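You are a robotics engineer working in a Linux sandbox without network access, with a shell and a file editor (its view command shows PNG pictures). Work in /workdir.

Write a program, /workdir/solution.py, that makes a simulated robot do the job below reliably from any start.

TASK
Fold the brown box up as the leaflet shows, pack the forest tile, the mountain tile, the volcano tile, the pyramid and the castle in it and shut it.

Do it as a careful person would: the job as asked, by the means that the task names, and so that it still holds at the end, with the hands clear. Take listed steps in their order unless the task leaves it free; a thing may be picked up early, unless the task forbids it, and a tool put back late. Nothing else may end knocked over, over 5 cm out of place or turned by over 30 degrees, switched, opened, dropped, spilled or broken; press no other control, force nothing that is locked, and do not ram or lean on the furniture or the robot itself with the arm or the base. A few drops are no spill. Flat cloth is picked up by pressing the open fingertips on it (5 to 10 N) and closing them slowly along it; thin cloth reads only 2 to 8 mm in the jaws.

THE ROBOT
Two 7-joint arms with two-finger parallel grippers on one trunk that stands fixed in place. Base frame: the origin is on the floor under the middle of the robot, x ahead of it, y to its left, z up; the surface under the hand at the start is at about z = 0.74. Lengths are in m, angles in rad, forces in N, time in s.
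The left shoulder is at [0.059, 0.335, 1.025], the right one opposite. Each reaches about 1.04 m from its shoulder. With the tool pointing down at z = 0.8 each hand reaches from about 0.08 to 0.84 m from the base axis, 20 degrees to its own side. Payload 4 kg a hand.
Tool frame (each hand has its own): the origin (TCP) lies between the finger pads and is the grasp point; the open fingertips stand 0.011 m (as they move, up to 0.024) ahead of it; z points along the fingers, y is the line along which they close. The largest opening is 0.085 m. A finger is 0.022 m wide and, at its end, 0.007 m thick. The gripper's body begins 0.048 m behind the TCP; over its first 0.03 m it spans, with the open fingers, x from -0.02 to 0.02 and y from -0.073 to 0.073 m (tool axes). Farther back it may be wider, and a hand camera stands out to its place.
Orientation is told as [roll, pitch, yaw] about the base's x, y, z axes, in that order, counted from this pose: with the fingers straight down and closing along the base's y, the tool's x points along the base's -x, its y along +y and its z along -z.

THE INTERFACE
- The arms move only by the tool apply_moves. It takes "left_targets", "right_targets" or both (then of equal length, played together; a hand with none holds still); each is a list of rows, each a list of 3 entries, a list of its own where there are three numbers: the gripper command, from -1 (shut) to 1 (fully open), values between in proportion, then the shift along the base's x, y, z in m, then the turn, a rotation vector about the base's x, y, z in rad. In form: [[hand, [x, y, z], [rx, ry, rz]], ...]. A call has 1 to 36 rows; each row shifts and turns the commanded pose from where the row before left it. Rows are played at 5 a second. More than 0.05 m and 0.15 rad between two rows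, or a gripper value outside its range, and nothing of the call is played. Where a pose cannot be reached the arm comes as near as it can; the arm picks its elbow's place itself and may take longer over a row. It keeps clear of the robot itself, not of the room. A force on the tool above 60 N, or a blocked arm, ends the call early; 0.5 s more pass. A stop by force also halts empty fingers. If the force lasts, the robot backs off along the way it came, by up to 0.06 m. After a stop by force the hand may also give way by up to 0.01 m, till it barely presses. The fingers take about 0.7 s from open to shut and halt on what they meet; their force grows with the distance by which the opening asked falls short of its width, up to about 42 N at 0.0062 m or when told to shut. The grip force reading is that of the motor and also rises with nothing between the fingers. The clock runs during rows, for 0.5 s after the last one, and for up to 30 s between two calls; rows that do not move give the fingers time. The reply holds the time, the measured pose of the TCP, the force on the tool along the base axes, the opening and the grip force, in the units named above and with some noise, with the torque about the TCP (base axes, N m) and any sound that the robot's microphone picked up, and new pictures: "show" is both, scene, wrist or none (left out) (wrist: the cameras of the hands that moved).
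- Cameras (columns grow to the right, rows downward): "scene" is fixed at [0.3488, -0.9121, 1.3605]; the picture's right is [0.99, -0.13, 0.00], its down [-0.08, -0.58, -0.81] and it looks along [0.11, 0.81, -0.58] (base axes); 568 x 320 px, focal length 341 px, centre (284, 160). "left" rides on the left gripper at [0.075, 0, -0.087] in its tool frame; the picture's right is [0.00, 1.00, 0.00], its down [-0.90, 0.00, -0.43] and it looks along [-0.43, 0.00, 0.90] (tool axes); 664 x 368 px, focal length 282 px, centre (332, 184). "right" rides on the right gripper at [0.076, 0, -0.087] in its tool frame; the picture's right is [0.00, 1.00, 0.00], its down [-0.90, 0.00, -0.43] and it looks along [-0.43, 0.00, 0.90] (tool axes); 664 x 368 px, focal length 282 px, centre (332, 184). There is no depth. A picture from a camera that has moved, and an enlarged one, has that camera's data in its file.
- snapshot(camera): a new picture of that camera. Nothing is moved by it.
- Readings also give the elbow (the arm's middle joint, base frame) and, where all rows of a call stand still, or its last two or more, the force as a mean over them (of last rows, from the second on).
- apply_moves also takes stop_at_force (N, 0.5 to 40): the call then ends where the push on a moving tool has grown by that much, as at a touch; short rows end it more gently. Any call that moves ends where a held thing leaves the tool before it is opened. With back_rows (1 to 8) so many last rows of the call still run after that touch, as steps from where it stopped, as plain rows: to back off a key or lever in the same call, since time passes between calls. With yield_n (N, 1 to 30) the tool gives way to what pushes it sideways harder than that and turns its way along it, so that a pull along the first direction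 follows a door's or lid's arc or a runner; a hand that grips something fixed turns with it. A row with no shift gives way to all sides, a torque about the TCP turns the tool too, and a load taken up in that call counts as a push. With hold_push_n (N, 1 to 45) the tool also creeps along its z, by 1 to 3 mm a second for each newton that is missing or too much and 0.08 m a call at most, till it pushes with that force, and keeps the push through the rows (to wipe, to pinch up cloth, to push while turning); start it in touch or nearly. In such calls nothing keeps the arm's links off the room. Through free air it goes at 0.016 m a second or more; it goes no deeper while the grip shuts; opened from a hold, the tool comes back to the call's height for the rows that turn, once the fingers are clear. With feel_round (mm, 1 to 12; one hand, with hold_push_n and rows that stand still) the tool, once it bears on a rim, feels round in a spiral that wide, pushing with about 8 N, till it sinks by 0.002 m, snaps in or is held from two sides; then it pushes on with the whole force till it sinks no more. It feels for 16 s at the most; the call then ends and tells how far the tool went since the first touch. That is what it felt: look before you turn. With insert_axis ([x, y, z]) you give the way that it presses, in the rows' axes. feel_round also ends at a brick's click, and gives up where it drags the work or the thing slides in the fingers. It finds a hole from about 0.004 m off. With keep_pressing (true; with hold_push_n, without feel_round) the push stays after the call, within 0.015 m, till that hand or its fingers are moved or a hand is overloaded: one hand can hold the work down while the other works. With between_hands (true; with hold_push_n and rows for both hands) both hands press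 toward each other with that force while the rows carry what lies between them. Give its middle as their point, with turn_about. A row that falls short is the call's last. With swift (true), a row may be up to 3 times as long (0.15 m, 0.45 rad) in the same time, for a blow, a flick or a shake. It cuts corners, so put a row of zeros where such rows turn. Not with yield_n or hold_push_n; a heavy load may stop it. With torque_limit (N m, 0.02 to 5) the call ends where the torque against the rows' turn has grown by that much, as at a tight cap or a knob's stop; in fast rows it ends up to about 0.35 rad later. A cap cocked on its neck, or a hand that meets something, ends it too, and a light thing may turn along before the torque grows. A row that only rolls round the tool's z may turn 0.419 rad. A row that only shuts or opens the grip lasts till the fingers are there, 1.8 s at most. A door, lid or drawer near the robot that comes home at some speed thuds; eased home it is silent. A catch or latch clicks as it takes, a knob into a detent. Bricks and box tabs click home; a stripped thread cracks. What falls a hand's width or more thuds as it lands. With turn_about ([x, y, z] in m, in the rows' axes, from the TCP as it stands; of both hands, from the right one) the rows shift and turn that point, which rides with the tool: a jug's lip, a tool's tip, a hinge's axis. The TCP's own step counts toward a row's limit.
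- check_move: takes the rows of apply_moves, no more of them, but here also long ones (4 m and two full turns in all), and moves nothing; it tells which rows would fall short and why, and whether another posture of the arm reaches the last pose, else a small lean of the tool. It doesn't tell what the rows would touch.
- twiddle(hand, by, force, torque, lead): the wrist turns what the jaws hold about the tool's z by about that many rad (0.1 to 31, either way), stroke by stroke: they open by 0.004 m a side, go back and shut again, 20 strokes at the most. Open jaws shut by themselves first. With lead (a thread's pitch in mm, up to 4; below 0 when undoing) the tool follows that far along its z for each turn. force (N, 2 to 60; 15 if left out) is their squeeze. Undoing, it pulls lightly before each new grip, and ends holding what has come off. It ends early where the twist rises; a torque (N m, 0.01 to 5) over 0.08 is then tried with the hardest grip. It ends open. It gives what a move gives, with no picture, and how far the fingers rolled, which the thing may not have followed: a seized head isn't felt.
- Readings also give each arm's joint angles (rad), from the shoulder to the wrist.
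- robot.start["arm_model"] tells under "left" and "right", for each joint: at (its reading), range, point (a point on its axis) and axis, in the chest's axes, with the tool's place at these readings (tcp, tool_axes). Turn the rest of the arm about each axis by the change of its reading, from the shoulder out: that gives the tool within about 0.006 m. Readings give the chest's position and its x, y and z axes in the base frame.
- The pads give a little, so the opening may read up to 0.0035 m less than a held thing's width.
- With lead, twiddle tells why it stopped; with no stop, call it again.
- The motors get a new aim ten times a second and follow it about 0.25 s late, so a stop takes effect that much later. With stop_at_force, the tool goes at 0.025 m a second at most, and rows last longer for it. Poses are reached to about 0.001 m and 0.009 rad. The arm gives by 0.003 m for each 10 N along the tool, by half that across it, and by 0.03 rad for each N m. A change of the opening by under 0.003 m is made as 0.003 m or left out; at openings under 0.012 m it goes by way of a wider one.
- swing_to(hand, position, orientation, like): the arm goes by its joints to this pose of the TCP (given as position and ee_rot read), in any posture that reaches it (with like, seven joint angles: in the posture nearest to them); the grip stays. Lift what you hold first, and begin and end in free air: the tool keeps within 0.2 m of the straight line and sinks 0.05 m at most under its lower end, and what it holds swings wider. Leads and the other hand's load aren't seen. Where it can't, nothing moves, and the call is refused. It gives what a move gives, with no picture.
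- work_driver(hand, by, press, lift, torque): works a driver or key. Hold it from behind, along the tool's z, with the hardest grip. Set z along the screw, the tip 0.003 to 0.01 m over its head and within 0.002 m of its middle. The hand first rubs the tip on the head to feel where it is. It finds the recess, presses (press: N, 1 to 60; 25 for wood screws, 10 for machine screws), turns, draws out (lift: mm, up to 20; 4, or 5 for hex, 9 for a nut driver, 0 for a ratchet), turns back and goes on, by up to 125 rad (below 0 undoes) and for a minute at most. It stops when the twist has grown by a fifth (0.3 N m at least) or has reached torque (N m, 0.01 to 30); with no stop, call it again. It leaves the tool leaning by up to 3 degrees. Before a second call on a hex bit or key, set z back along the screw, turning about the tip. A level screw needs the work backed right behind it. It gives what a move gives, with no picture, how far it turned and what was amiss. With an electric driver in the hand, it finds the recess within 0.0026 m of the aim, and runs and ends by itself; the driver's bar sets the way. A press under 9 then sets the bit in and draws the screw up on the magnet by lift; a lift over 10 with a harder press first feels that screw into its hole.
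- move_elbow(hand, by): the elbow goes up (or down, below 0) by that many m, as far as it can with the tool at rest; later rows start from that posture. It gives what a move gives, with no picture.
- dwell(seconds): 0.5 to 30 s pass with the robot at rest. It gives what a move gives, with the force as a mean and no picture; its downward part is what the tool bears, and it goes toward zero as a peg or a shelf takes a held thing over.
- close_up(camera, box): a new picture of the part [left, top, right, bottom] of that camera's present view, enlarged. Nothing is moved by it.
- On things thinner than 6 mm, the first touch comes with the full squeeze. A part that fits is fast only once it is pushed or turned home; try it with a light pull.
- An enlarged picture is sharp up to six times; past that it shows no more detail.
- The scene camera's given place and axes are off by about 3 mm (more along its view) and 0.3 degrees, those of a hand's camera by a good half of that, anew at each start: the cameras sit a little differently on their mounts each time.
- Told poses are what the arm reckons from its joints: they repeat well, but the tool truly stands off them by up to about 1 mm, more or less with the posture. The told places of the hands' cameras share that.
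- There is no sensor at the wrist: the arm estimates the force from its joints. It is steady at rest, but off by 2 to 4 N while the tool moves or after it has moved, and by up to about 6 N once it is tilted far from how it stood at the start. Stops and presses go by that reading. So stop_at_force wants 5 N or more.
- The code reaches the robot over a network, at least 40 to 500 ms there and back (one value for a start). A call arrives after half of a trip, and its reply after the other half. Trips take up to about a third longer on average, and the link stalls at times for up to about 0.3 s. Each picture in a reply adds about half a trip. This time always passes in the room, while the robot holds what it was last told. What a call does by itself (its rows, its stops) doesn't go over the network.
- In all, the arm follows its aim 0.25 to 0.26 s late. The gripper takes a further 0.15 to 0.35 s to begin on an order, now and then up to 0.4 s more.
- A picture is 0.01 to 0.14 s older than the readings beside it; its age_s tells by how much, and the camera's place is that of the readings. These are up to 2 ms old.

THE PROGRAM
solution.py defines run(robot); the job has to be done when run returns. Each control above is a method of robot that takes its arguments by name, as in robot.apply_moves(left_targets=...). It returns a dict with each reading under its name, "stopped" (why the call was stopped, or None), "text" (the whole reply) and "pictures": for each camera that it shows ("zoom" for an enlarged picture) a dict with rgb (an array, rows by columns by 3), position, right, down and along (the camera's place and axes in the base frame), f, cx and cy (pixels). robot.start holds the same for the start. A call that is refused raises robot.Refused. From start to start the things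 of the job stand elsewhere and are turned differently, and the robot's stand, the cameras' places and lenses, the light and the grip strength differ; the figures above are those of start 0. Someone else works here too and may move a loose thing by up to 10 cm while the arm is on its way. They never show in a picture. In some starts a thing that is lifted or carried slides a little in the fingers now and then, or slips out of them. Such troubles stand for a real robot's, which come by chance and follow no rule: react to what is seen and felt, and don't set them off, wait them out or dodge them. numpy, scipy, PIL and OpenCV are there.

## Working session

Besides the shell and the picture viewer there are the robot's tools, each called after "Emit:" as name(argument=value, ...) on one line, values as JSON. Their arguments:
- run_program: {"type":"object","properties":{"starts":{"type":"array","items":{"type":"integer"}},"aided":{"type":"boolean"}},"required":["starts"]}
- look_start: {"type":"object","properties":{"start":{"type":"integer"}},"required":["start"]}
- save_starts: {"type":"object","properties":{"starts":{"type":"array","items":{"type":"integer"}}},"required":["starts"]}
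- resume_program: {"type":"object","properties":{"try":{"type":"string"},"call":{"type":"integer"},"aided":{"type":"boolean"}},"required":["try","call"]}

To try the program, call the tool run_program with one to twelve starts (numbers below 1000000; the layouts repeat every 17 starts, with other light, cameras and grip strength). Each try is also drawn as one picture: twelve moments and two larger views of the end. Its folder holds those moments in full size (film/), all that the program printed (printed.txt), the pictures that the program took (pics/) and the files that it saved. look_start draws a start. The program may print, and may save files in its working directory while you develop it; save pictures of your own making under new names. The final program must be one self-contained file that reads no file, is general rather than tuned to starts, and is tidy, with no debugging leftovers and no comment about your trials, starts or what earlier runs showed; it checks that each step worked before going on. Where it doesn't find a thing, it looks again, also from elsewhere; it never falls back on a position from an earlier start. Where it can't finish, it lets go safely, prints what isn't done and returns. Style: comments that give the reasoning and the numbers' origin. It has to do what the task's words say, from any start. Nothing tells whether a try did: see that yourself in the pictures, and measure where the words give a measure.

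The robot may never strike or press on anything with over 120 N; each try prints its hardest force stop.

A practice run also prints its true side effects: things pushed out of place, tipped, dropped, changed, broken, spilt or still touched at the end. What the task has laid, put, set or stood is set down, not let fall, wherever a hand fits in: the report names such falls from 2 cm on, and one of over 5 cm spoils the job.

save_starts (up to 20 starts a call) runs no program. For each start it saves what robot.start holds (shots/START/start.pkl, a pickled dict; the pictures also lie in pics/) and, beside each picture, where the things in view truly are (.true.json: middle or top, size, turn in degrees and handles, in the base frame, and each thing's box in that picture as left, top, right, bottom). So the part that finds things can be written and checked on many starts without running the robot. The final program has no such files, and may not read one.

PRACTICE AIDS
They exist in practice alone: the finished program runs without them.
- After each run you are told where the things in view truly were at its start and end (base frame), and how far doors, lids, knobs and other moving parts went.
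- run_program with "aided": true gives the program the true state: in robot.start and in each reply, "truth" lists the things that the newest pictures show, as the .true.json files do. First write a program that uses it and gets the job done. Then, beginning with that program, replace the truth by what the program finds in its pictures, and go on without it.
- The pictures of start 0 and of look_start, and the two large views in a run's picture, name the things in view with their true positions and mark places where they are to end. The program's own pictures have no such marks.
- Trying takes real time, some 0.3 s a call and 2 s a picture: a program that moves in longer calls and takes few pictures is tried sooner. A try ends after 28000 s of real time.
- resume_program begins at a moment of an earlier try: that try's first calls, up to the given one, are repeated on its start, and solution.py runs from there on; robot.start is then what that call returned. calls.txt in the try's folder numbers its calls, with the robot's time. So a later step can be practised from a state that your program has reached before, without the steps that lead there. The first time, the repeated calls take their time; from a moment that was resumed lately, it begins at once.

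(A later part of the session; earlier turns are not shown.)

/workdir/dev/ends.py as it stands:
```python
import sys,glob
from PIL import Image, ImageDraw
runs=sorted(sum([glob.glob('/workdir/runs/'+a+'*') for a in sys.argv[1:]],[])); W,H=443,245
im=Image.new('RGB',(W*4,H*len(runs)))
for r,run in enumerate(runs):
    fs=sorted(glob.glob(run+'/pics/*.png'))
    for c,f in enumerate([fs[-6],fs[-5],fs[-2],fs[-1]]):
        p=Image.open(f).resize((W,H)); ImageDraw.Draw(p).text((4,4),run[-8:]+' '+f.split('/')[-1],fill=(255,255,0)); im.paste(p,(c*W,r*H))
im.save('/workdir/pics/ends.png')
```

```bash
cd /workdir && python3 dev/ends.py 098 && sed -n 560,1000p solution.py
```

```text
    spread = np.r_[30, 30, 10, [loose.get(h, 1.5) for h in HINGES], [2, 2, 3, 0.2, 0.2, 0.2] * shifting]
    first = {hand: 3 + len(HINGES) + 6 * k for k, hand in enumerate(HANDS)}

    def model(values):
        return Box(*values[:3], dict(zip(HINGES, values[3:])))

    def pixels(values):
        corners = np.vstack(model(values).slabs())
        return [view.project(corners, view.mount + values[first[view.hand]:][:6]) for view in views]

    values = prior.copy()
    count = len(spread)
    for reach in (16, 12, 8, 5, 3, 3):
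        now = pixels(values)
        nudged = [pixels(values + 0.05 * unit) for unit in np.eye(len(values))[:count]]
        slabs, slopes, misses = model(values).slabs(), [], []
        for i, view in enumerate(views):
            ends, share, normals = view.outline(slabs)
            if len(ends):
                at = between(now[i], ends, share)
                misses.append(view.edges(at, normals, reach))
                slopes.append(np.transpose([np.sum((between(p[i], ends, share) - at) * normals, 1)
                                            for p in nudged]) / 0.05)
        if not misses:
            return box, 0.0
        miss, slope = np.concatenate(misses), np.vstack(slopes)
        seen = ~np.isnan(miss)
        miss, slope, change = miss[seen], slope[seen], np.zeros(count)
        for _ in range(6):
            # Neighbouring points err alike, so each counts as good to 1.5 pixels only.
            weight = 1 / (1 + ((miss - slope @ change) / (reach / 4)) ** 2) ** 2 / 1.5 ** 2
            normal = slope.T * weight @ slope + np.diag(spread ** -2.0)
            pull = slope.T * weight @ miss + (prior - values)[:count] / spread ** 2
            change = np.linalg.solve(normal, pull)
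        values[:count] += change
    doubt = np.sqrt(np.diag(np.linalg.inv(normal)))
    found = np.sum(abs(miss - slope @ change) < 1.5) / len(seen) * (doubt[:2].max() < 2)
    if mounts and found > 0.6:
        for hand in HANDS:
            mounts[hand] += values[first[hand]:][:6]
    return model(values), found


def scan_hinges(views, box, choices):
    """The choice of hinge angles whose picture covers most card and least table."""
    def score(angles):
        slabs = box.folded(angles).slabs()
        return sum(np.sum(view.covered(slabs) * view.card) for view in views)
    return box.folded(max(choices, key=score))


def search_box(views, box, span, turns):
    """The best place for the box within `span` of where it is thought to be, to about 4 mm."""
    cell, half = 4, 100
    steps = np.arange(-half - span // cell, half + span // cell + 1) * cell
    ground = np.dstack([*np.meshgrid(box.x + steps, box.y + steps), np.full((len(steps),) * 2, TABLE)])
    maps = [sample(view.card, view.project(ground)) for view in views]
    best = (-np.inf, box)
    for yaw in box.yaw + np.asarray(turns):
        slabs, score = box.placed(box.x, box.y, yaw).slabs(), 0
        for view, ground_map in zip(views, maps):
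            # What the card hides of the table from this camera, against a rim of bare table.
            eye = view.place - UP * TABLE
            hidden = [eye[:2] + (s[:, :2] - eye[:2]) * eye[2] / np.maximum(view.place[2] - s[:, 2:], 20)
                      for s in slabs]
            mask = filled((2 * half + 1,) * 2, [(h - [box.x, box.y]) / cell + half for h in hidden])
            pattern = 3.0 * mask - 2.0 * cv2.dilate(mask, np.ones((9, 9)))
            score = score + cv2.matchTemplate(ground_map, pattern.astype(np.float32), cv2.TM_CCORR)
        row, column = np.unravel_index(np.argmax(score), score.shape)
        if score[row, column] > best[0]:
            best = score[row, column], box.placed(*ground[row + half, column + half, :2], wrap(yaw))
    return best[1]


def locate_box(views, box, loose, choices):
    """Fit the box where it was, and wherever else it looks to be: someone may have moved it."""
    def fitted(start):
        return fit_box(views, scan_hinges(views, start, choices), loose)

    near = fitted(box)
    # Once its place is known, the hinges may turn out to have been guessed wrong.
    others = fitted(near[0]), fitted(search_box(views, near[0], 140, range(-40, 41, 5)))
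    other = max(others, key=lambda fit: fit[1])
    return other if other[1] > near[1] + 0.04 else near


# ---------------------------------------------------------------------------------------------
# Finding the blank, and a place on the table where there is room to fold it

GOOD_FIT = 0.6      # share of the outline; the rest may lie against the board or the floor


class Room:
    """A map of the bare table: how far each place lies from the nearest thing or edge."""
    CELL = 5
    CORNER = np.array([100, -900])

    def __init__(self, views, box):
        x, y = np.meshgrid(np.arange(100, 1100, self.CELL), np.arange(-900, 600, self.CELL))
        ground = np.dstack([x, y, np.full(x.shape, TABLE)])
        bare = np.any([sample(self._bare(view, box), view.project(ground)) > 0.5 for view in views], 0)
        # Grey floor can pass for table here and there, so the near edge is taken as a line.
        rows = np.flatnonzero(bare.any(1) & (y[:, 0] < 0))
        slope, edge = siegelslopes(x[rows, bare[rows].argmax(1)], y[rows, 0])
        top = (x >= edge + slope * y).astype(np.uint8)
        blank = filled(x.shape, [self._cells(slab) for slab in box.slabs()])
        free = cv2.morphologyEx(bare.astype(np.uint8) | blank, cv2.MORPH_CLOSE, np.ones((5, 5)))
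        self.to_things = self._distance(free | (1 - top))
        self.to_anything = self._distance(free & top)

    @staticmethod
    def _bare(view, box):
        """The smooth grey patches next to the card; shadows are too soft to break them up."""
        light = np.log(cv2.GaussianBlur(view.rgb[..., 1], (0, 0), 1.5))
        smooth = (np.hypot(*np.gradient(light)) < 0.025) & (view.card < -0.5)
        count, labels = cv2.connectedComponents(cv2.erode(smooth.astype(np.uint8), np.ones((3, 3))))
        rim = (cv2.dilate(view.covered(box.slabs()), np.ones((25, 25))) > 0) & (labels > 0)
        shares = np.bincount(labels[rim], minlength=count)
        if not shares.any():
            return np.zeros(view.shape, np.float32)
        # The leaflet is brighter and warmer than the table, the robot's stand darker.
        table = labels == np.argmax(np.bincount(labels.ravel()) * (shares > 0))
        keep = [k for k in np.flatnonzero(shares > 60)
                if abs(np.median(light[rim & (labels == k)]) - np.median(light[rim & table])) < 0.25
                and abs(view.brown[labels == k].mean() - view.brown[table].mean()) < 0.04]
        return cv2.dilate(np.isin(labels, keep).astype(np.float32), np.ones((5, 5)))

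    def _cells(self, points):
        return (points[..., :2] - self.CORNER) / self.CELL

    def _distance(self, free):
        inside, outside = (cv2.distanceTransform(m, cv2.DIST_L2, 5) for m in (free, 1 - free))
        return (inside - outside) * self.CELL

    def best_place(self, box, area, poses):
        """The place where an area around the box is free and the hands reach all their poses.

        `area` is an outline in the box frame; poses(box) lists (hand, pose) at the ends of reach.
        """
        rim = np.vstack([np.linspace(a, b, 12) for a, b in zip(area, area[1:] + area[:1])])
        rim = np.vstack([rim, rim[::3] * 0.7, rim[::3] * 0.35])
        x, y = np.meshgrid(np.arange(350, 700, 5.0), np.arange(-400, 50, 5.0))
        shifts = np.c_[x.ravel(), y.ravel(), np.zeros(x.size)]
        best = (-np.inf,)
        for yaw in range(-15, 16, 3):
            here = box.placed(0, 0, yaw)
            points = shifts[:, None] + here.world(np.c_[rim, np.zeros(len(rim))])
            room = sample(self.to_anything, self._cells(points), -100).min(1)
            reach = np.min([reach_margin(hand, shifts + q.wrist) for hand, q in poses(here)], 0)
            # The scarcer of the two counts most; where both are ample, stay square and near.
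            score = (np.minimum(np.minimum(room + 10, reach), 25)
                     + 0.2 * (np.minimum(room, 25) + np.minimum(reach, 45)) - 0.15 * abs(yaw)
                     - 0.005 * np.hypot(x - box.x, y - box.y).ravel())
            k = np.argmax(score)
            if score[k] > best[0]:
                best = score[k], box.placed(*shifts[k, :2], yaw), room[k], reach[k]
        if best[2] < -20 or best[3] < -5:
            raise Trouble("there is no room for the box within reach")
        return best[1]

    def path(self, box, goal):
        """Small steps from one place to another that brush the things around as little as can be."""
        start = np.array([box.x, box.y, box.yaw])
        change = np.array([goal.x - box.x, goal.y - box.y, wrap(goal.yaw - box.yaw)])
        corners = box.local(np.vstack(box.slabs()))

        def steps(shift, turned, back):
            via = start + change * [shift, shift, turned] + [0, -back, 0]
            return [box.placed(*place) for a, b in ((start, via), (via, start + change))
                    for place in np.linspace(a, b, 2 + int(np.max(abs(b - a) / [10, 10, 2])))[1:]]

        def brush(path):
            points = np.array([step.world(corners) for step in path])
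            return max(5 - sample(self.to_things, self._cells(points), 100).min(1)[2:].min(initial=5), 0)

        paths = [steps(*way) for way in itertools.product((0.5, 1, 0), (0.5, 0, 1), (0, 30))]
        return min(paths, key=lambda path: brush(path) + 0.03 * len(path))


class Job:
    """The rig, what is known of the box and the room, and the ways to look at and hold the box."""

    def __init__(self, robot):
        self.rig = Rig(robot)
        self.mounts = {hand: np.zeros(6) for hand in HANDS}
        self.box = self.room = None
        self.seen = None                # the last views of the box, and how well it fitted them
        self.unsure = None              # how to look at what has been bent and not seen since
        self.holds = {}                 # hand: the spot on which it holds the card down
        self.tiles = {}                 # name: where the tile was last seen
        self.packed = {}                # name: the tile's slot
        self.sighting = np.zeros(2)     # what to add to the box's place as seen from beside it

    def view(self, hand):
        balls = np.vstack([arm_balls(self.rig, h, whole=h != hand) for h in HANDS])
        picture = self.rig.robot.snapshot(camera=hand)["pictures"][hand]
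        return View(picture, hand, self.mounts[hand], balls)

    def stand(self, poses):
        """Bring the hands to these poses, crossing no lower than they are to end."""
        rig = self.rig
        ways = {hand: rig.over(hand, q, q.tip[2] - TABLE) for hand, q in poses.items()
                if not q.same(rig.aim[hand])}
        if ways:
            rig.travel(ways, rest=1)

    def views_from(self, poses):
        self.stand(poses)
        return [self.view(hand) for hand in poses]

    def look(self, poses, loose=None, choices=({},)):
        """Find the box anew from these poses, or from higher up. Returns how far it had moved.

        `choices` are guesses at hinges that may stand anywhere; `loose` is as in fit_box.
        """
        for rise in (0, 70, 140):
            views = self.views_from({hand: q.moved(rise * UP) for hand, q in poses.items()})
            box, found = locate_box(views, self.box, loose or {}, choices)
            if found > GOOD_FIT:
                moved, self.box, self.seen = box.apart(self.box), box, (views, found)
                return moved
        raise Trouble("the box is not to be seen")

    def expect(self, watch, loose, choices):
        """Note, before bending anything, how to see what came of it: a mishap may come between."""
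        self.unsure = watch, loose, choices

    def check(self):
        """See what came of the last bend."""
        if self.unsure:
            watch, loose, choices = self.unsure
            self.look(watch(self.box), loose, choices)
            self.unsure = None

    def lift(self, hand, height=110):
        """Straight up, slowly at first: the arm is still bent if it has been pressing."""
        q = self.rig.aim[hand]
        self.holds.pop(hand, None)
        if q.tip[2] - TABLE < height:
            clear = min(max(self.rig.pose(hand).tip[2] - TABLE + 12, 15), height)
            self.rig.move({hand: q.at_height(clear)}, step=10, rest=0)
            self.rig.travel({hand: q.at_height(height)})
        self.rig.straighten(hand)

    def hold(self, hand, spot, force, watch):
        """Bear on the card at spot(box), while the other hand sees from watch(box) that it is there."""
        rig = self.rig
        if self.holds.get(hand) is spot:
            return
        for other in set(self.holds) - {hand}:
            self.lift(other)
        for _ in range(4):
            self.stand(watch(self.box))
            self.lift(hand, 90)
            rig.travel({hand: rig.over(hand, spot(self.box).at_height(75), 100)})
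            rig.raise_elbow(hand)
            if self.look(watch(self.box)) > 10:
                continue
            if not rig.move({hand: spot(self.box).moved(10 * UP)}, step=20, rest=0, stop_at_force=12):
                rig.press({hand: spot(self.box)}, force)
                if self.look(watch(self.box)) < 7:
                    self.holds[hand] = spot
                    return
        raise Trouble("the box could not be held")


def floor_spot(box):
    """The left hand on the front of the floor, leaning out of the right hand's way."""
    return box.pose([15, 58, CARD], 90, (0, 35), 0, (0, 11))


def over_blank(box):
    """Both cameras over the blank, one on each end."""
    return {"left": floor_spot(box).at_height(130), "right": box.pose([0, -205, 130], -270, (0, -10))}


def from_front(box):
    """The left camera over the front wall, looking back along the box."""
    return {"left": box.pose([0, 110, 150], 270)}


def find_blank(job):
    """Find the blank, map the table and measure how the hand cameras sit on their mounts.

    A camera that sits off its place sees the blank shifted one way from one side and the other way
    from the other, so each hand looks from both sides, and from high and low.
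    """
    table = Frame(0, 0, 0)
    for shift in ([0, 0, 0], [40, -80, 20], [-40, 60, 20]):
        def high(left, left_yaw, right, right_yaw):
            return {"left": table.pose(np.add(left, shift), left_yaw, opening=85),
                    "right": table.pose(np.add(right, shift), right_yaw, opening=85)}

        job.rig.unwind()
        views = job.views_from(high([450, 110, 320], 0, [480, -240, 320], -90))
        views += job.views_from(high([470, 100, 320], 90, [590, -380, 320], -180))
        views += job.views_from(high([470, 60, 320], 270, [490, -380, 320], -270))
        box = search_box(views, Box(500, -150, 0), 340, range(-180, 180, 6))
        box, found = fit_box(views, box, {})
        if found < GOOD_FIT - 0.2:
            continue
        views += job.views_from(from_front(box))
        views += job.views_from(over_blank(box))
        # Each arm stands a millimetre or so off its reckoning, so each is fitted by itself.
        fits = [fit_box([v for v in views if v.hand == hand], box, dict.fromkeys(HINGES, 0.3), job.mounts)
                for hand in HANDS]
        if min(found for _, found in fits) > GOOD_FIT:
            box = fits[1][0]
            job.box, job.room = box, Room(views, box)
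            return
    raise Trouble("the blank was not found")


def tail_spot(box, lean=0):
    """The right hand on the lid's flap, at the blank's back end."""
    return box.pose([0, -305, CARD], -270, (lean, 0), 0, (7 * np.sign(lean), 0))


def drag(job, area, poses, head_spot):
    """Drag the card to where `area` is free and `poses` are in reach, a fingertip on each end."""
    rig, goal = job.rig, job.room.best_place(job.box, area, poses)
    for _ in range(6):
        if job.box.apart(goal) < 9:
            return
        if job.look(over_blank(job.box)) > 10:
            continue
        # Near its shoulder the right hand has to lean away from it.
        lean = np.interp(job.box.world([0, -305, 0])[0], [300, 420], [15, 0])
        path = [{"left": head_spot(box), "right": tail_spot(box, lean)}
                for box in [job.box] + job.room.path(job.box, goal)]
        rig.travel({hand: q.at_height(70) for hand, q in path[0].items()})
        rig.press(path[0], 9)
        # The pads grip the card (0.6) better than the card the table (0.4), but bend the arms
        # back by 4 mm in doing so.
        ways = {}
        for hand in HANDS:
            way = [step[hand].moved(rig.aim[hand].p - path[0][hand].p) for step in path[1:]]
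            ahead = way[-1].p - rig.aim[hand].p
            ways[hand] = way + [way[-1].moved(4 * ahead / max(np.linalg.norm(ahead), 4))]
        rig.move(ways)
        job.box = job.box.placed(goal.x, goal.y, goal.yaw)
        job.look(over_blank(job.box))
    if job.box.apart(goal) > 25:
        raise Trouble("the box could not be moved to a free place")


# ---------------------------------------------------------------------------------------------
# Folding

class Flap:
    """A flat panel with a free edge, as the right or left hand's pad works on it.

    The hand leans 5 degrees outward, so that only the outer finger reaches the table.
    """

    def __init__(self, box, hand, hinge, out, length, yaw, opening):
        self.box, self.hand, self.length, self.yaw, self.opening = box, hand, length, yaw, opening
        self.hinge, self.way = np.array(hinge, float), np.array(out, float)
        self.out = box.R @ [*out, 0]

    def pad(self, r, z, lean=5):
        """The pad's lower edge r outward of the hinge and z above the table."""
        return self.box.pose([*(self.hinge + self.way * r), z], self.yaw, lean * self.way,
                             self.opening, self.way * self.opening / 2)

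    def behind(self, angle):
        """The pad's edge on the outer face of the panel at this angle, 10 mm from its end."""
        r, half = self.length - 10, CARD / 2
        return self.pad(r * cos(angle) + half * sin(angle), half + r * sin(angle) - half * cos(angle))

    def hook(self, rig, top=60, push=15, stiffness=5.5, more=0, lean=5):
        """Pry the panel off the table: no finger gets under it.

        The pad pushes on the cut edge with `push`, along the card, and takes it round by friction
        against the crease's `stiffness` (1.6 N m per m of crease). The edge is found by touch,
        with the fingertip bearing on the table with 5 N. Once the edge is up, the push may grow
        by `more` and the hand come over to `lean`. Returns whether it stayed on the pad.
        """
        hand, out, length = self.hand, self.out, self.length
        rig.travel({hand: rig.over(hand, self.pad(length + 10, 12), 90)}, rest=1)
        give, free = rig.give(hand), rig.force(hand)
        want = out * (push + 1) + UP * 5
        rig.move({hand: [rig.loaded(self.pad(length + r, 0), out * force + UP * 5, give)
                         for r, force in ((10, 0), (2, 3), (0, push + 1))]}, step=4)
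        for _ in range(4):
            excess = rig.force(hand) - free - want
            excess = out * (excess @ out) + UP * excess[2]
            if np.abs(excess).max() < 3:
                break
            rig.move({hand: rig.aim[hand].moved(0.85 * give @ excess)}, step=4)
        self.hinge += self.way * np.clip((rig.pose(hand).p - self.pad(length, 0).p) @ out + 1, -3, 3)
        slack = rig.aim[hand].p - rig.loaded(self.pad(length, 0), want, give).p
        arc = []
        for a in np.linspace(0, top, 11):
            force = ((push + np.interp(a, [10, 25], [0, more])) * (out * cos(a) + UP * sin(a))
                     + stiffness * np.interp(a, [0, 20, 60], [0, 1, 0.7]) * (out * sin(a) - UP * cos(a)))
            q = self.pad(length * cos(a), length * sin(a), np.interp(a, [20, top], [5, lean]))
            arc.append(rig.loaded(q, force, give).moved(slack * np.interp(a, [0, 40], [1, 0])))
        rig.move({hand: arc}, step=6)
        held = np.linalg.norm(rig.force(hand) - free) > 6
        rig.travel({hand: [self.pad((length + 4) * cos(top), (length + 4) * sin(top), lean),
                           self.pad(length + 12, length * sin(top))]}, step=15)
        return held

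    def sweep(self, rig, angle, seconds):
        """Get behind the pried-up panel, bend it to `angle` and hold it there: creases creep."""
        hand, length = self.hand, self.length
        rig.travel({hand: rig.over(hand, self.pad(length + 8, 4), 0)}, step=20)
        way = [self.pad(length * cos(a), max(3, length * sin(a) - 12)) for a in range(20, 61, 10)]
        rig.move({hand: way + [self.behind(a) for a in np.linspace(70, angle, 9)]}, step=8)
        rig.bend(hand, self.behind(angle))
        if seconds:
            rig.dwell(seconds)
        rig.travel({hand: [self.behind(a) for a in np.linspace(angle, 70, 5)]
                    + [self.pad(length - 5, length - 10), self.pad(length - 5, 90)]}, step=20)


def crease(job, name, flap, watch, rest, angle, seconds, **prying):
    """Bend a panel until it stands by itself at rest = (least, wanted) degrees.

    flap(box) tells how it is worked; `angle` and `seconds` are those of the first try.
    """
    for count in range(8):
        if job.box.angles[name] >= rest[0]:
            return
        work = flap(job.box)
        # From above, a panel that is less than 65 degrees up can look like a flat one, and prying
        # it again does no harm. One that slid off the pad may be up all the same, so every second
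        # time the sweep follows anyway.
        if job.box.angles[name] < 65 and not work.hook(job.rig, **prying) and count % 2 == 0:
            job.look(watch(job.box), {name: 8}, [{name: a} for a in range(0, 36, 5)])
            continue
        job.expect(watch, {name: 15}, [{name: a} for a in range(0, 111, 5)])
        work.sweep(job.rig, angle, seconds)
        job.check()
        if job.box.angles[name] > 15:
            # It keeps about half of what is added to the bend.
            angle = min(angle + 2 * (rest[1] - job.box.angles[name]), angle + 8, 176)
    if job.box.angles[name] < rest[0] - 3:
        raise Trouble(f"the {name} does not stay up")
```

View /workdir/pics/ends.png

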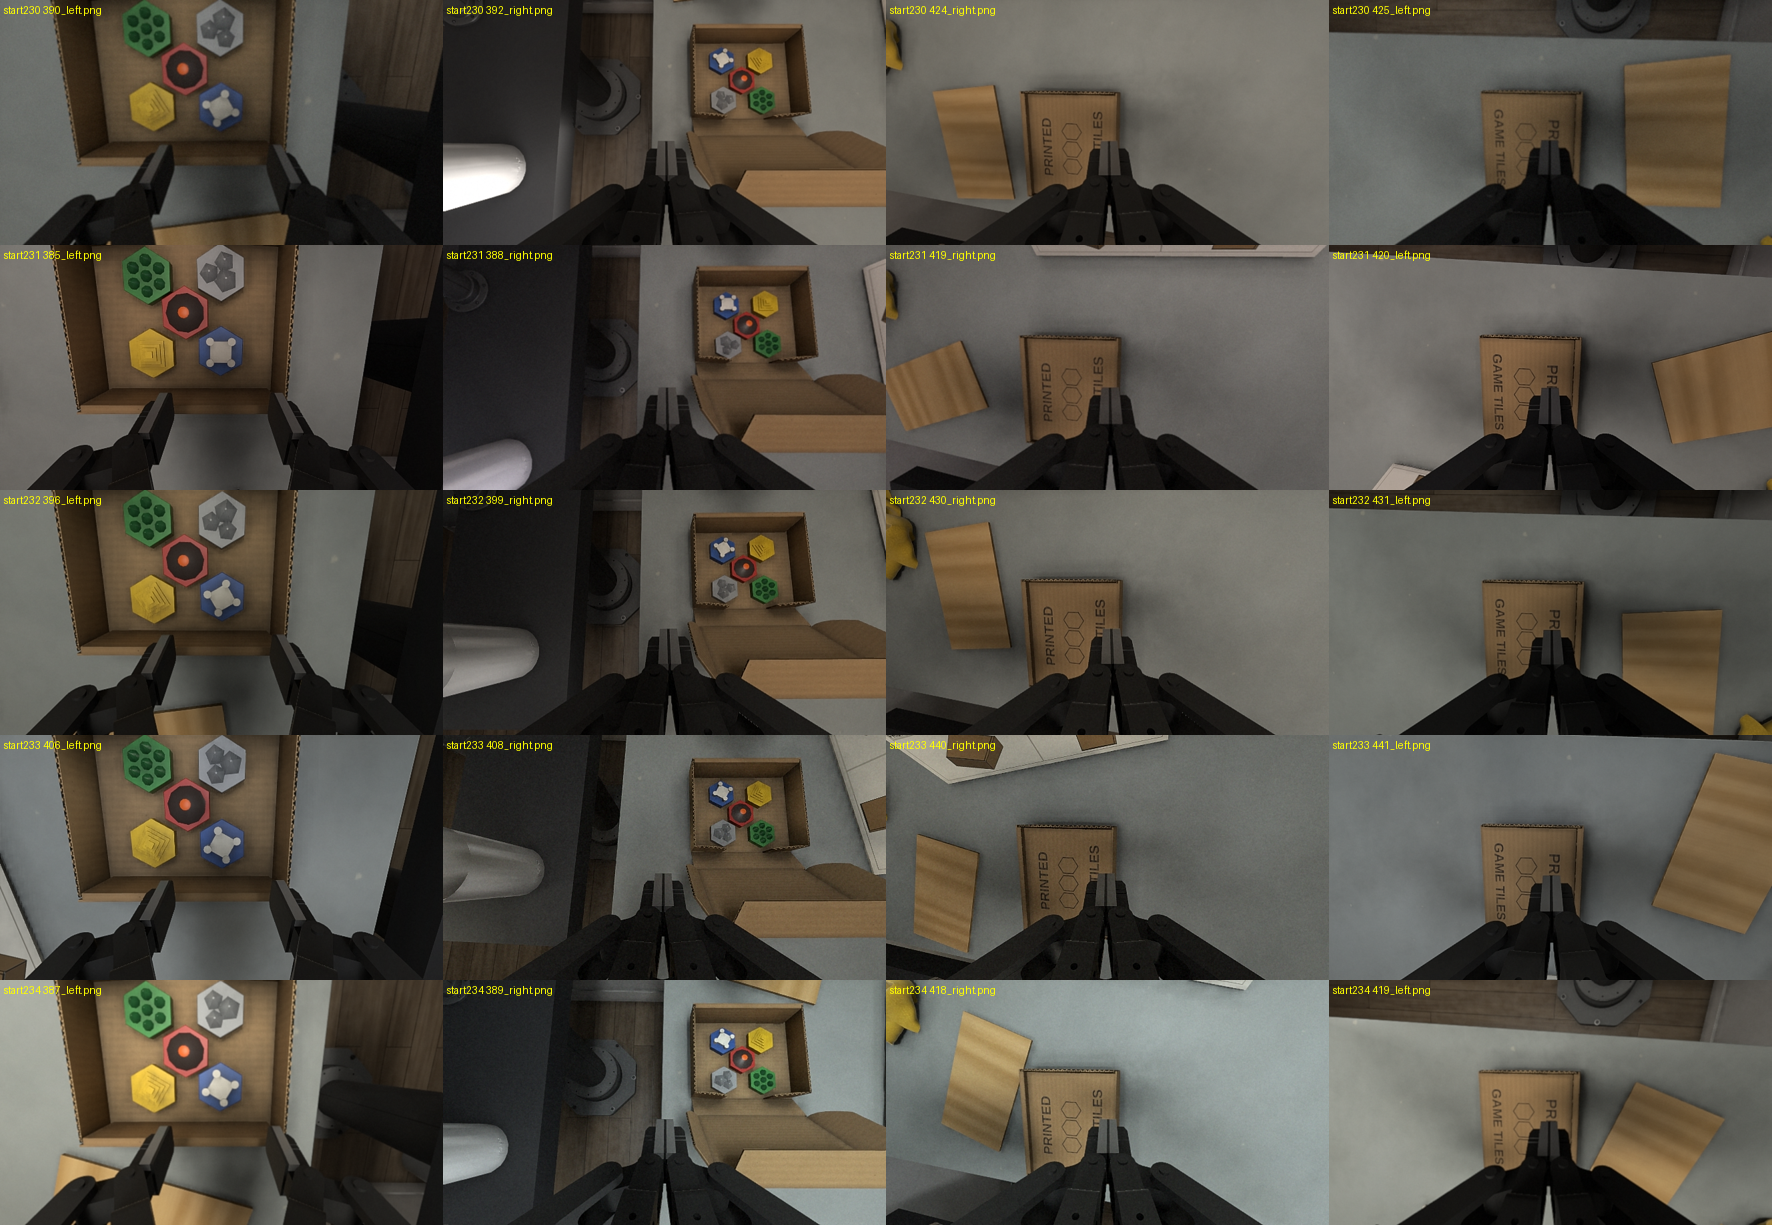

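```bash
cd /workdir && sed -n 1000,1420p solution.py
```

```text
def side_flap(box, k):
    return Flap(box, "right", (k * 96.5, -22), (k, 0), 49, -270, 85)


def from_behind(box):
    """The right camera over the back wall, looking forward along the box."""
    return {"right": box.pose([0, -110, 150], -270)}


def fold_sides(job):
    """Both sides must stand at 85 or more, or the inner wall will land on their ears.

    Their ears meet the floor before 150 degrees, so the rest has to come from holding them there.
    """
    job.hold("left", floor_spot, 35, from_behind)
    for k, side in SIDE.items():
        crease(job, f"{side} side", lambda box: side_flap(box, k), from_behind, (85.5, 88), 151, 20)
        for end in END.values():
            job.box.angles[f"{side} {end} ear"] = -9   # levered outward by the deep bend
        job.look(from_behind(job.box), {f"{side} {end} ear": 8 for end in END.values()})


def ear_grip(box, hand, k, j, angle, opening=0, z=25):
    """A hand astride the ear of side k and end j, 40 mm from its hinge."""
    yaw = 180 - 90 * k if hand == "left" else 90 * k - 180
    if (hand, k, j) == ("right", 1, 1):
        yaw = -270
    return box.pose([k * (96.5 - 40 * sin(angle)), j * (78.5 + 40 * cos(angle)), z],
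                    yaw + k * j * angle, opening=opening)


def fold_ear(job, hand, k, j, watch):
    """Pinch an ear and turn it in; a push would lean its side wall outward again.

    Held at 148 degrees for 4 s, it comes back to 86. The opening tells that it is in the jaws.
    """
    rig, name = job.rig, f"{SIDE[k]} {END[j]} ear"
    for _ in range(3):
        def grip(*args):
            return ear_grip(job.box, hand, k, j, *args)

        now = job.box.angles[name]
        rig.travel({hand: rig.over(hand, grip(now, 44, 65), 90)})
        if not rig.move({hand: grip(now, 44)}, step=20, rest=0, stop_at_force=10):
            rig.move({hand: grip(max(now, 0))}, rest=3)
            if 0.8 < rig.width(hand) < 6:
                job.expect(watch, {name: 10}, [{name: a} for a in range(0, 71, 10)])
                rig.move({hand: [grip(a) for a in np.linspace(max(now, 0), 148, 21)]})
                rig.dwell(4)
                rig.move({hand: [grip(a) for a in np.linspace(148, 86, 10)]}, rest=0)
                rig.move({hand: grip(86, 30)}, rest=3)
                job.lift(hand, 90)
                job.box.angles[name], job.unsure = 86, None
                return
            rig.move({hand: grip(now, 44)}, rest=3)
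        job.lift(hand)
        job.look(watch(job.box), {name: 10})
    raise Trouble(f"the {name} could not be gripped")


def aside_spot(box):
    """The left hand on the floor, clear of the right one at the far front ear."""
    return box.pose([-32, 20, CARD], 90, (-12, 30), 0, (-7, 11))


def back_spot(box):
    """The right hand on the back of the floor, leaning out of the left hand's way."""
    return box.pose([0, -55, CARD], -180, (0, -25), 0, (0, -7))


def fold_ears(job):
    """The right hand does three ears; for the last it holds, and the left does it."""
    for k, j, spot in ((1, -1, floor_spot), (-1, -1, floor_spot), (1, 1, aside_spot)):
        if job.box.angles[f"{SIDE[k]} {END[j]} ear"] < 80:
            job.hold("left", spot, 30, from_behind)
            fold_ear(job, "right", k, j, from_behind)
    if job.box.angles["near front ear"] < 80:
        job.stand(from_behind(job.box))
        job.hold("right", back_spot, 35, from_front)
        fold_ear(job, "left", -1, 1, from_front)


def wall_grip(box, opening=0):
    """The left hand astride the front wall and the inner wall, low down."""
    return box.pose([0, 78.8, 14], 180, opening=opening)


def wall_top_spot(box):
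    """The right hand on the near end of the wall's top, leaning away from the left one."""
    return box.pose([-80, 75, 55], -270, (-12, -25))


def inner_finger(box, v, z, lean, opening, behind=0):
    """The left hand across the front wall, with its inner pad at (v, z) or `behind` it."""
    return box.pose([0, v, z], 180, (0, lean), opening, (0, -opening / 2 - behind))


def roll_front(job):
    """Raise the front wall and roll the inner wall over it, in one stroke of a finger."""
    # The back of the finger gets under the curled-up edge and takes it over the top, 15 mm from
    # that edge. The hand is shut while it is low, where the second finger would meet the board.
    stroke = [(205, 45, 25, 0), (188, 9, 25, 0), (177, 9, 25, 0), (164, 29, 25, 0), (144, 50, 25, 0),
              (132, 62, 23, 10), (115, 74, 20, 24), (97, 81, 17, 38), (77, 83, 15, 50),
              (66, 82, 15, 50), (55, 79, 15, 50), (47, 72, 15, 50), (40, 65, 15, 50), (34, 58, 15, 50)]
    rig, stroke = job.rig, [inner_finger(job.box, *q, behind=7) for q in stroke]
    rig.travel({"left": rig.over("left", stroke[0], 45)}, rest=2)
    rig.travel({"left": stroke[1]}, step=20)
    rig.move({"left": stroke[2:]}, step=6)
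    swing_inner_wall(job, 0)


def regain_front(job):
    """Rolled before and sprung open, the wall leans outward: come astride it and stand it up."""
    def astride(tilt, r):
        v, z = 82 - 37 * cos(tilt) + r * sin(tilt), 37 * sin(tilt) + r * cos(tilt)
        return inner_finger(job.box, v, z, tilt, 42)

    rig, tilt = job.rig, 90 - job.box.angles["front wall"]
    rig.travel({"left": rig.over("left", astride(tilt, 85), 100)})
    rig.move({"left": [astride(a, 33) for a in np.linspace(tilt, 5, 6)]}, step=6)
    swing_inner_wall(job, 40)


def swing_inner_wall(job, start):
    """One pad swings the inner wall down about its hinge (v 75.5, z 51); the other backs the wall."""
    way = []
    for c in range(start, 81, 10):
        v, z = 75.5 - 38 * cos(c) - 1.5 * sin(c), 51 - 38 * sin(c) + 1.5 * cos(c)
        lean = np.interp(c, [15, 60], [15, 0])
        way.append(inner_finger(job.box, v, z, lean, (84 - v) / cos(lean)))
    job.rig.move({"left": way}, step=3)
    job.rig.move({"left": wall_grip(job.box)}, rest=4)
    if 2 * CARD < job.rig.width("left") < 5 * CARD:     # wall, ear and inner wall
        click_tabs(job)
    job.rig.move({"left": wall_grip(job.box, 85)}, rest=4)


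def click_tabs(job):
    """Press on the wall's top while the pinch comes and goes, until the tabs click into the slots.

    A tight pinch brings the tabs over the slots but keeps the inner wall from sliding down.
    """
    rig, box = job.rig, job.box
    near = box.pose([-70, 10, 95], -270, (-8, -25))
    job.lift("right", 90)
    rig.travel({"right": [near, wall_top_spot(box).at_height(80)]})
    rig.raise_elbow("right")
    rig.move({"left": wall_grip(box, 13)}, rest=4)
    rig.press({"right": wall_top_spot(box)}, 27)
    for opening in (0, 13) * 4:
        if rig.clicks >= 2:
            break
        rig.move({"left": wall_grip(box, opening)}, rest=4)
    if rig.clicks >= 2:
        # The tabs click 1 mm short of home; at about 33 N the top's creases give the rest.
        rig.move({"left": wall_grip(box, 13)}, rest=4)
        rig.press({"right": wall_top_spot(box)}, 35)
    rig.move({"right": wall_top_spot(box).at_height(70)}, step=10, rest=0)
    rig.travel({"right": [near, near.moved(box.R @ [35, -60, 40])]})
    job.lift("right")


def fold_front(job):
    """Roll the front wall over the ears until the pictures show that it stays up: it is latched."""
    rig, names = job.rig, ("front wall", "wall top", "inner wall")
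    # Latched; rolled and sprung open again; pried up only; flat.
    states = [dict(zip(names, angles))
              for angles in ((89, 83, 97), (51, 23, 72), (0, 0, 25), (0, 0, 0))]
    for _ in range(5):
        if job.box.angles["front wall"] > 80:
            job.box = job.box.folded(states[0])
            return
        job.hold("right", back_spot, 35, from_front)
        job.expect(lambda box: {**from_front(box), **from_behind(box)}, dict.fromkeys(names, 6), states)
        rig.clicks = 0
        # Prying about the wall's top curls the far end up; the whole plate would slip off.
        plate = Flap(job.box, "left", (0, 135), (0, 1), 50.3, 180, 55)
        if job.box.angles["front wall"] > 30:
            regain_front(job)
        elif (job.box.angles["inner wall"] > 12
              or plate.hook(rig, 66, push=17, stiffness=6, more=11, lean=-20)):
            roll_front(job)
        for hand in HANDS:
            job.lift(hand)
        job.check()
    raise Trouble("the front wall does not latch")


def folding_poses(box):
    """The poses of the first half of the job that are nearest to and farthest from the shoulders."""
    return [("left", floor_spot(box)), ("left", wall_grip(box)), ("right", wall_top_spot(box)),
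            ("left", ear_grip(box, "left", -1, 1, 148)), ("right", ear_grip(box, "right", 1, 1, 0)),
            ("right", ear_grip(box, "right", -1, -1, 0)), ("right", back_spot(box)),
            ("right", side_flap(box, -1).pad(60, 0)), ("right", side_flap(box, 1).pad(60, 0)),
            ("right", tail_spot(box))]


def make_room(job):
    """Bring the blank to where the hands get all round it."""
    area = [(-158, -280), (-100, -345), (100, -345), (165, -280), (175, 140), (100, 212),
            (-100, 212), (-158, 140)]
    drag(job, area, folding_poses, lambda box: box.pose([0, 160, CARD], 90, (0, 12), 0, (0, 11)))


# ---------------------------------------------------------------------------------------------
# The tiles: hexagons, 47 mm across the flats, on a base 11 mm thick

# log(red / green) and log(blue / green) of each tile's rim at its palest, against the table's grey
TILES = {"forest tile": (-0.3, -0.35), "mountain tile": (0.02, 0), "volcano tile": (0.6, -0.07),
         "pyramid": (0.17, -0.58), "castle": (-0.13, 0.3)}
WOOD_AND_CARD = (0.24, -0.32)
FLATS, BASE, BOARD = 47, 11, 6
OPEN, TIGHT = 64, 56    # 8 mm to spare on each side of a tile, or 4 where others lie close to it
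ROOMY = 6               # between a finger and the next tile: a camera may err by 4 mm
CLEAR_HEXAGON = 0.08    # a tile's sides score 0.09 to 0.18, anything else less
# Two, one and two, from the back: 6 mm apart, with room for the opened fingers at the sides and
# 9 mm at the front, where the lid's flap comes down.
SLOTS = [(37, -47), (-37, -47), (0, -7.5), (37, 32), (-37, 32)]
RAISED = {"back wall": 3, "lid": 3}     # how far the raised lid may sag between two looks


def hexagons(view, middle, span, height):
    """{name: (strength, Frame)} of the best hexagon of each tile's colour around a point.

    The picture is laid out on the plane of the tiles' tops, `height` above the table. A Frame's
    yaw is the normal of two flats.
    """
    cell = 1.5
    steps = np.arange(-span, span, cell)
    x, y = np.meshgrid(middle[0] + steps, middle[1] + steps)
    pixels = view.project(np.dstack([x, y, np.full(x.shape, TABLE + height)]))
    colour = cv2.GaussianBlur(np.log(sample(view.rgb, pixels) + 1), (0, 0), 0.8)
    clear = cv2.erode(sample(view.clear, pixels), np.ones((5, 5)))
    down, right = np.gradient(colour, axis=(0, 1))

    def shifted(image, offset):
        move = np.float32([[1, 0, -offset[0] / cell], [0, 1, -offset[1] / cell]])
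        return cv2.warpAffine(image, move, image.shape[::-1])

    # A hexagon is as strong as its weaker sides, which rules out corners and straight edges.
    sides = {}
    for a in range(0, 180, 5):
        normal, along = np.array([cos(a), sin(a)]), np.array([-sin(a), cos(a)])
        across, lengthwise = (np.linalg.norm(right * d[0] + down * d[1], axis=-1)
                              for d in (normal, along))
        edge = (np.clip(across - lengthwise, 0, 0.2) * clear).astype(np.float32)
        edge = np.mean([shifted(edge, along * s) for s in range(-10, 11, 4)], 0)
        sides[a] = [np.log(shifted(edge, normal * k * FLATS / 2) + 0.003) for k in SIDE]
    strength = np.exp([np.mean(sides[a] + sides[a + 60] + sides[a + 120], 0) for a in range(0, 60, 5)])

    cast = np.log(np.median(view.rgb[view.card <= np.percentile(view.card, 5)], 0))
    tint = (colour - cast)[..., [0, 2]] - (colour - cast)[..., 1:2]
    nearest = np.argmin([np.sum((tint - t) ** 2, -1) for t in (*TILES.values(), WOOD_AND_CARD)], 0)
    radius = np.hypot(*np.mgrid[-16:17, -16:17]) * cell
    ring = ((radius > 19) & (radius < 23)).astype(np.float32)
    shares = [cv2.filter2D((nearest == k) * clear, -1, ring / ring.sum()) for k in range(len(TILES))]
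    found = {}
    for k, name in enumerate(TILES):
        # The volcano's cone and the castle's walls are grey too, so colour outvotes grey.
        others = np.max(shares[:k] + shares[k + 1:], 0)
        own = (shares[k] > 0.7) & (others < 0.15) if name == "mountain tile" else shares[k] > 0.3
        yaw, row, column = np.unravel_index(np.argmax(strength * own), strength.shape)
        found[name] = (strength * own)[yaw, row, column], Frame(x[row, column], y[row, column], 5 * yaw)
    return found


def inside(box, tile):
    return bool(np.all(abs(box.local([tile.x, tile.y, 0])[:2]) < [80, 65]))


def find_tile(job, name):
    """Look the table over from above, the board first. Notes every tile that is seen on the way."""
    box = job.box
    for x, y, yaw in ((520, 230, 90), (box.x, box.y + 70, 90), (380, 300, 90), (620, 230, 90),
                      (480, 200, 180), (400, 130, 90), (620, 110, 90)):
        pose = Frame(x, y, yaw).pose([0, 0, 290], 0, (20, 0), 85)
        seen = hexagons(job.views_from({"left": pose})[0], (x, y - 50), 330, BOARD + BASE)
        job.tiles.update({n: tile for n, (strength, tile) in seen.items()
                          if strength > CLEAR_HEXAGON and n not in job.packed})
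        if name in job.tiles:
            return
    raise Trouble(f"the {name} was not found")


def tile_grip(tile, surface, opening=0):
    """The left hand on two flats of a tile that lies on `surface`, 1.5 mm clear of that.

    It leans away from its camera, which gives the camera a view from above, keeps it off the
    raised lid and lengthens the reach.
    """
    return tile.pose([0, 0, surface + 4.3], 0, (14, 0), FLATS).opened(opening)


def slot_frame(box, slot):
    """How a tile lies in a slot: with two flats along the side walls."""
    return Frame(*box.world([*slot, 0])[:2], box.yaw + 90)


def finger_room(job, name, q):
    """How far the fingers at q stay from the other tiles and from the walls of the box."""
    balls = hand_balls(q)
    local = job.box.local(balls[:, :3])
    to_wall = abs(np.max(abs(local[:, :2] - [0, -1]) - [96.5, 79], 1)) - 2
    room = [np.hypot(to_wall, np.maximum(local[:, 2] - 53, 0))]
    for other, tile in job.tiles.items():
        if other != name:
            flats = np.array([[cos(a), sin(a), 0] for a in (0, 60, 120)])
            to_side = abs(tile.local(balls[:, :3]) @ flats.T).max(1) - FLATS / 2
            room.append(np.hypot(np.maximum(to_side, 0), np.maximum(local[:, 2] - BOARD - BASE, 0)))
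    # The balls are 4.5 mm fatter than the fingers.
    return np.min(room - balls[:, 3]) + 4.5


def free_flats(job, name, least):
    """(yaw, opening) of each pair of flats at which the fingers have `least` of room, best first."""
    tile, options = job.tiles[name], []
    for yaw in np.arange(20 + (tile.yaw - 110) % 60, 260, 60):
        q = tile_grip(Frame(tile.x, tile.y, yaw), CARD)
        opening = OPEN if finger_room(job, name, q.opened(OPEN)) > ROOMY else TIGHT
        room = min(finger_room(job, name, q.opened(opening)), reach_margin("left", q.wrist) / 2, ROOMY)
        if room >= least:
            options.append((abs(yaw - 90) / 200 + (opening == TIGHT) - room, yaw, opening))
    return [option[1:] for option in sorted(options)]


def see_tile(job, name, tile):
    """Look for a tile from straight above the grip on `tile`. Returns its Frame, or None."""
    surface = CARD if inside(job.box, tile) else BOARD
    q = tile_grip(tile, surface, OPEN)
    view = job.views_from({"left": q.moved(-90 * q.R[:, 2])})[0]
    strength, seen = hexagons(view, (tile.x, tile.y), 160, surface + BASE)[name]
    return seen if strength > CLEAR_HEXAGON else None


def come_astride(rig, tile, opening):
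    """Go down round a tile until the fingertips feel what it lies on, and rise just clear of that.

    Returns the height of that surface, or None if a finger has landed on a tile.
    """
    rig.travel({"left": tile_grip(tile, 60, opening)})
    rig.move({"left": tile_grip(tile, -14, opening)}, step=6, rest=0, stop_at_force=6)
    surface = rig.pose("left").tip[2] - 2.5 - TABLE     # the leaning tips touch with a corner
    if surface > BOARD + 5:
        return None
    rig.travel({"left": tile_grip(tile, surface, opening)}, step=6)
    return surface


def slide_free(job, name):
    """Push a tile 20 mm away from those that hem it in, with the open hand astride it.

    That needs no pair of flats, only the gap between two neighbours. Returns whether there is one.
    """
    rig, tile, best = job.rig, job.tiles[name], (3, None, None)

    def nearest(shift):
        return min((np.hypot(t.x - tile.x - shift[0], t.y - tile.y - shift[1])
                    for other, t in job.tiles.items() if other != name), default=0)

    for way in range(0, 360, 5):
        astride, out = Frame(tile.x, tile.y, 20 + (way + 70) % 180), about_z(way)[:, 0]
        q = tile_grip(astride, CARD, OPEN)
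        room = min(finger_room(job, name, q), finger_room(job, name, q.moved(26 * out)))
        gain = nearest(20 * out) - nearest((0, 0))
        best = max(best, (min(room, gain), astride, out), key=lambda option: option[0])
    _, astride, out = best
    if not astride:
        return False
    job.stand({"left": tile_grip(astride, 90, OPEN)})
    if come_astride(rig, astride, OPEN) is not None:
        # The pad goes about 6 mm before it meets the tile, and backs off before it is lifted.
        q = rig.aim["left"]
        rig.move({"left": [q.moved(26 * out), q.moved(22 * out)]}, step=5, stop_at_force=10)
    job.lift("left", 90)
    del job.tiles[name]
    return True


def pick_tile(job, name, least, choice):
    """Take a tile where it was last seen. Returns False if it wasn't there or wasn't caught.

    `choice` counts through the pairs of flats at which the fingers have `least` of room.
    """
    rig = job.rig
    for _ in range(4):
        tile, options = job.tiles[name], free_flats(job, name, least)
        if not options:
            return False
        yaw, opening = options[choice % len(options)]
        seen = see_tile(job, name, Frame(tile.x, tile.y, yaw))
        if not seen:
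            return False
        job.tiles[name] = seen
        if np.hypot(seen.x - tile.x, seen.y - tile.y) < 10:
            break
    tile = Frame(seen.x, seen.y, yaw + wrap(seen.yaw - 90 - yaw, 60))
    surface = come_astride(rig, tile, opening)
    if surface is not None:
        rig.move({"left": tile_grip(tile, surface)}, rest=4)
        if abs(rig.width("left") - FLATS) < 4:
            return True
        rig.move({"left": tile_grip(tile, surface, opening)}, rest=3)
    return False


def carry(job, way, **options):
    """Take the tile along a way. Returns whether it is still in the hand."""
    stopped = job.rig.move({"left": way}, carrying=True, **options)
    return "left the tool" not in (stopped or "") and job.rig.width("left") > FLATS - 10


def place_tile(job, name, slot):
    """Bring the held tile over the front wall and set it down by touch. Returns whether it held."""
    rig, wall = job.rig, 62
    # Low over the other tiles, so that a tile that slips has not far to fall.
    height = wall if job.box.local(rig.aim["left"].tip)[1] < 125 else 34
    gate = tile_grip(slot_frame(job.box, (slot[0], 135)), height)
    if not carry(job, rig.over("left", gate, height + 4.3), step=25):
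        return False
```

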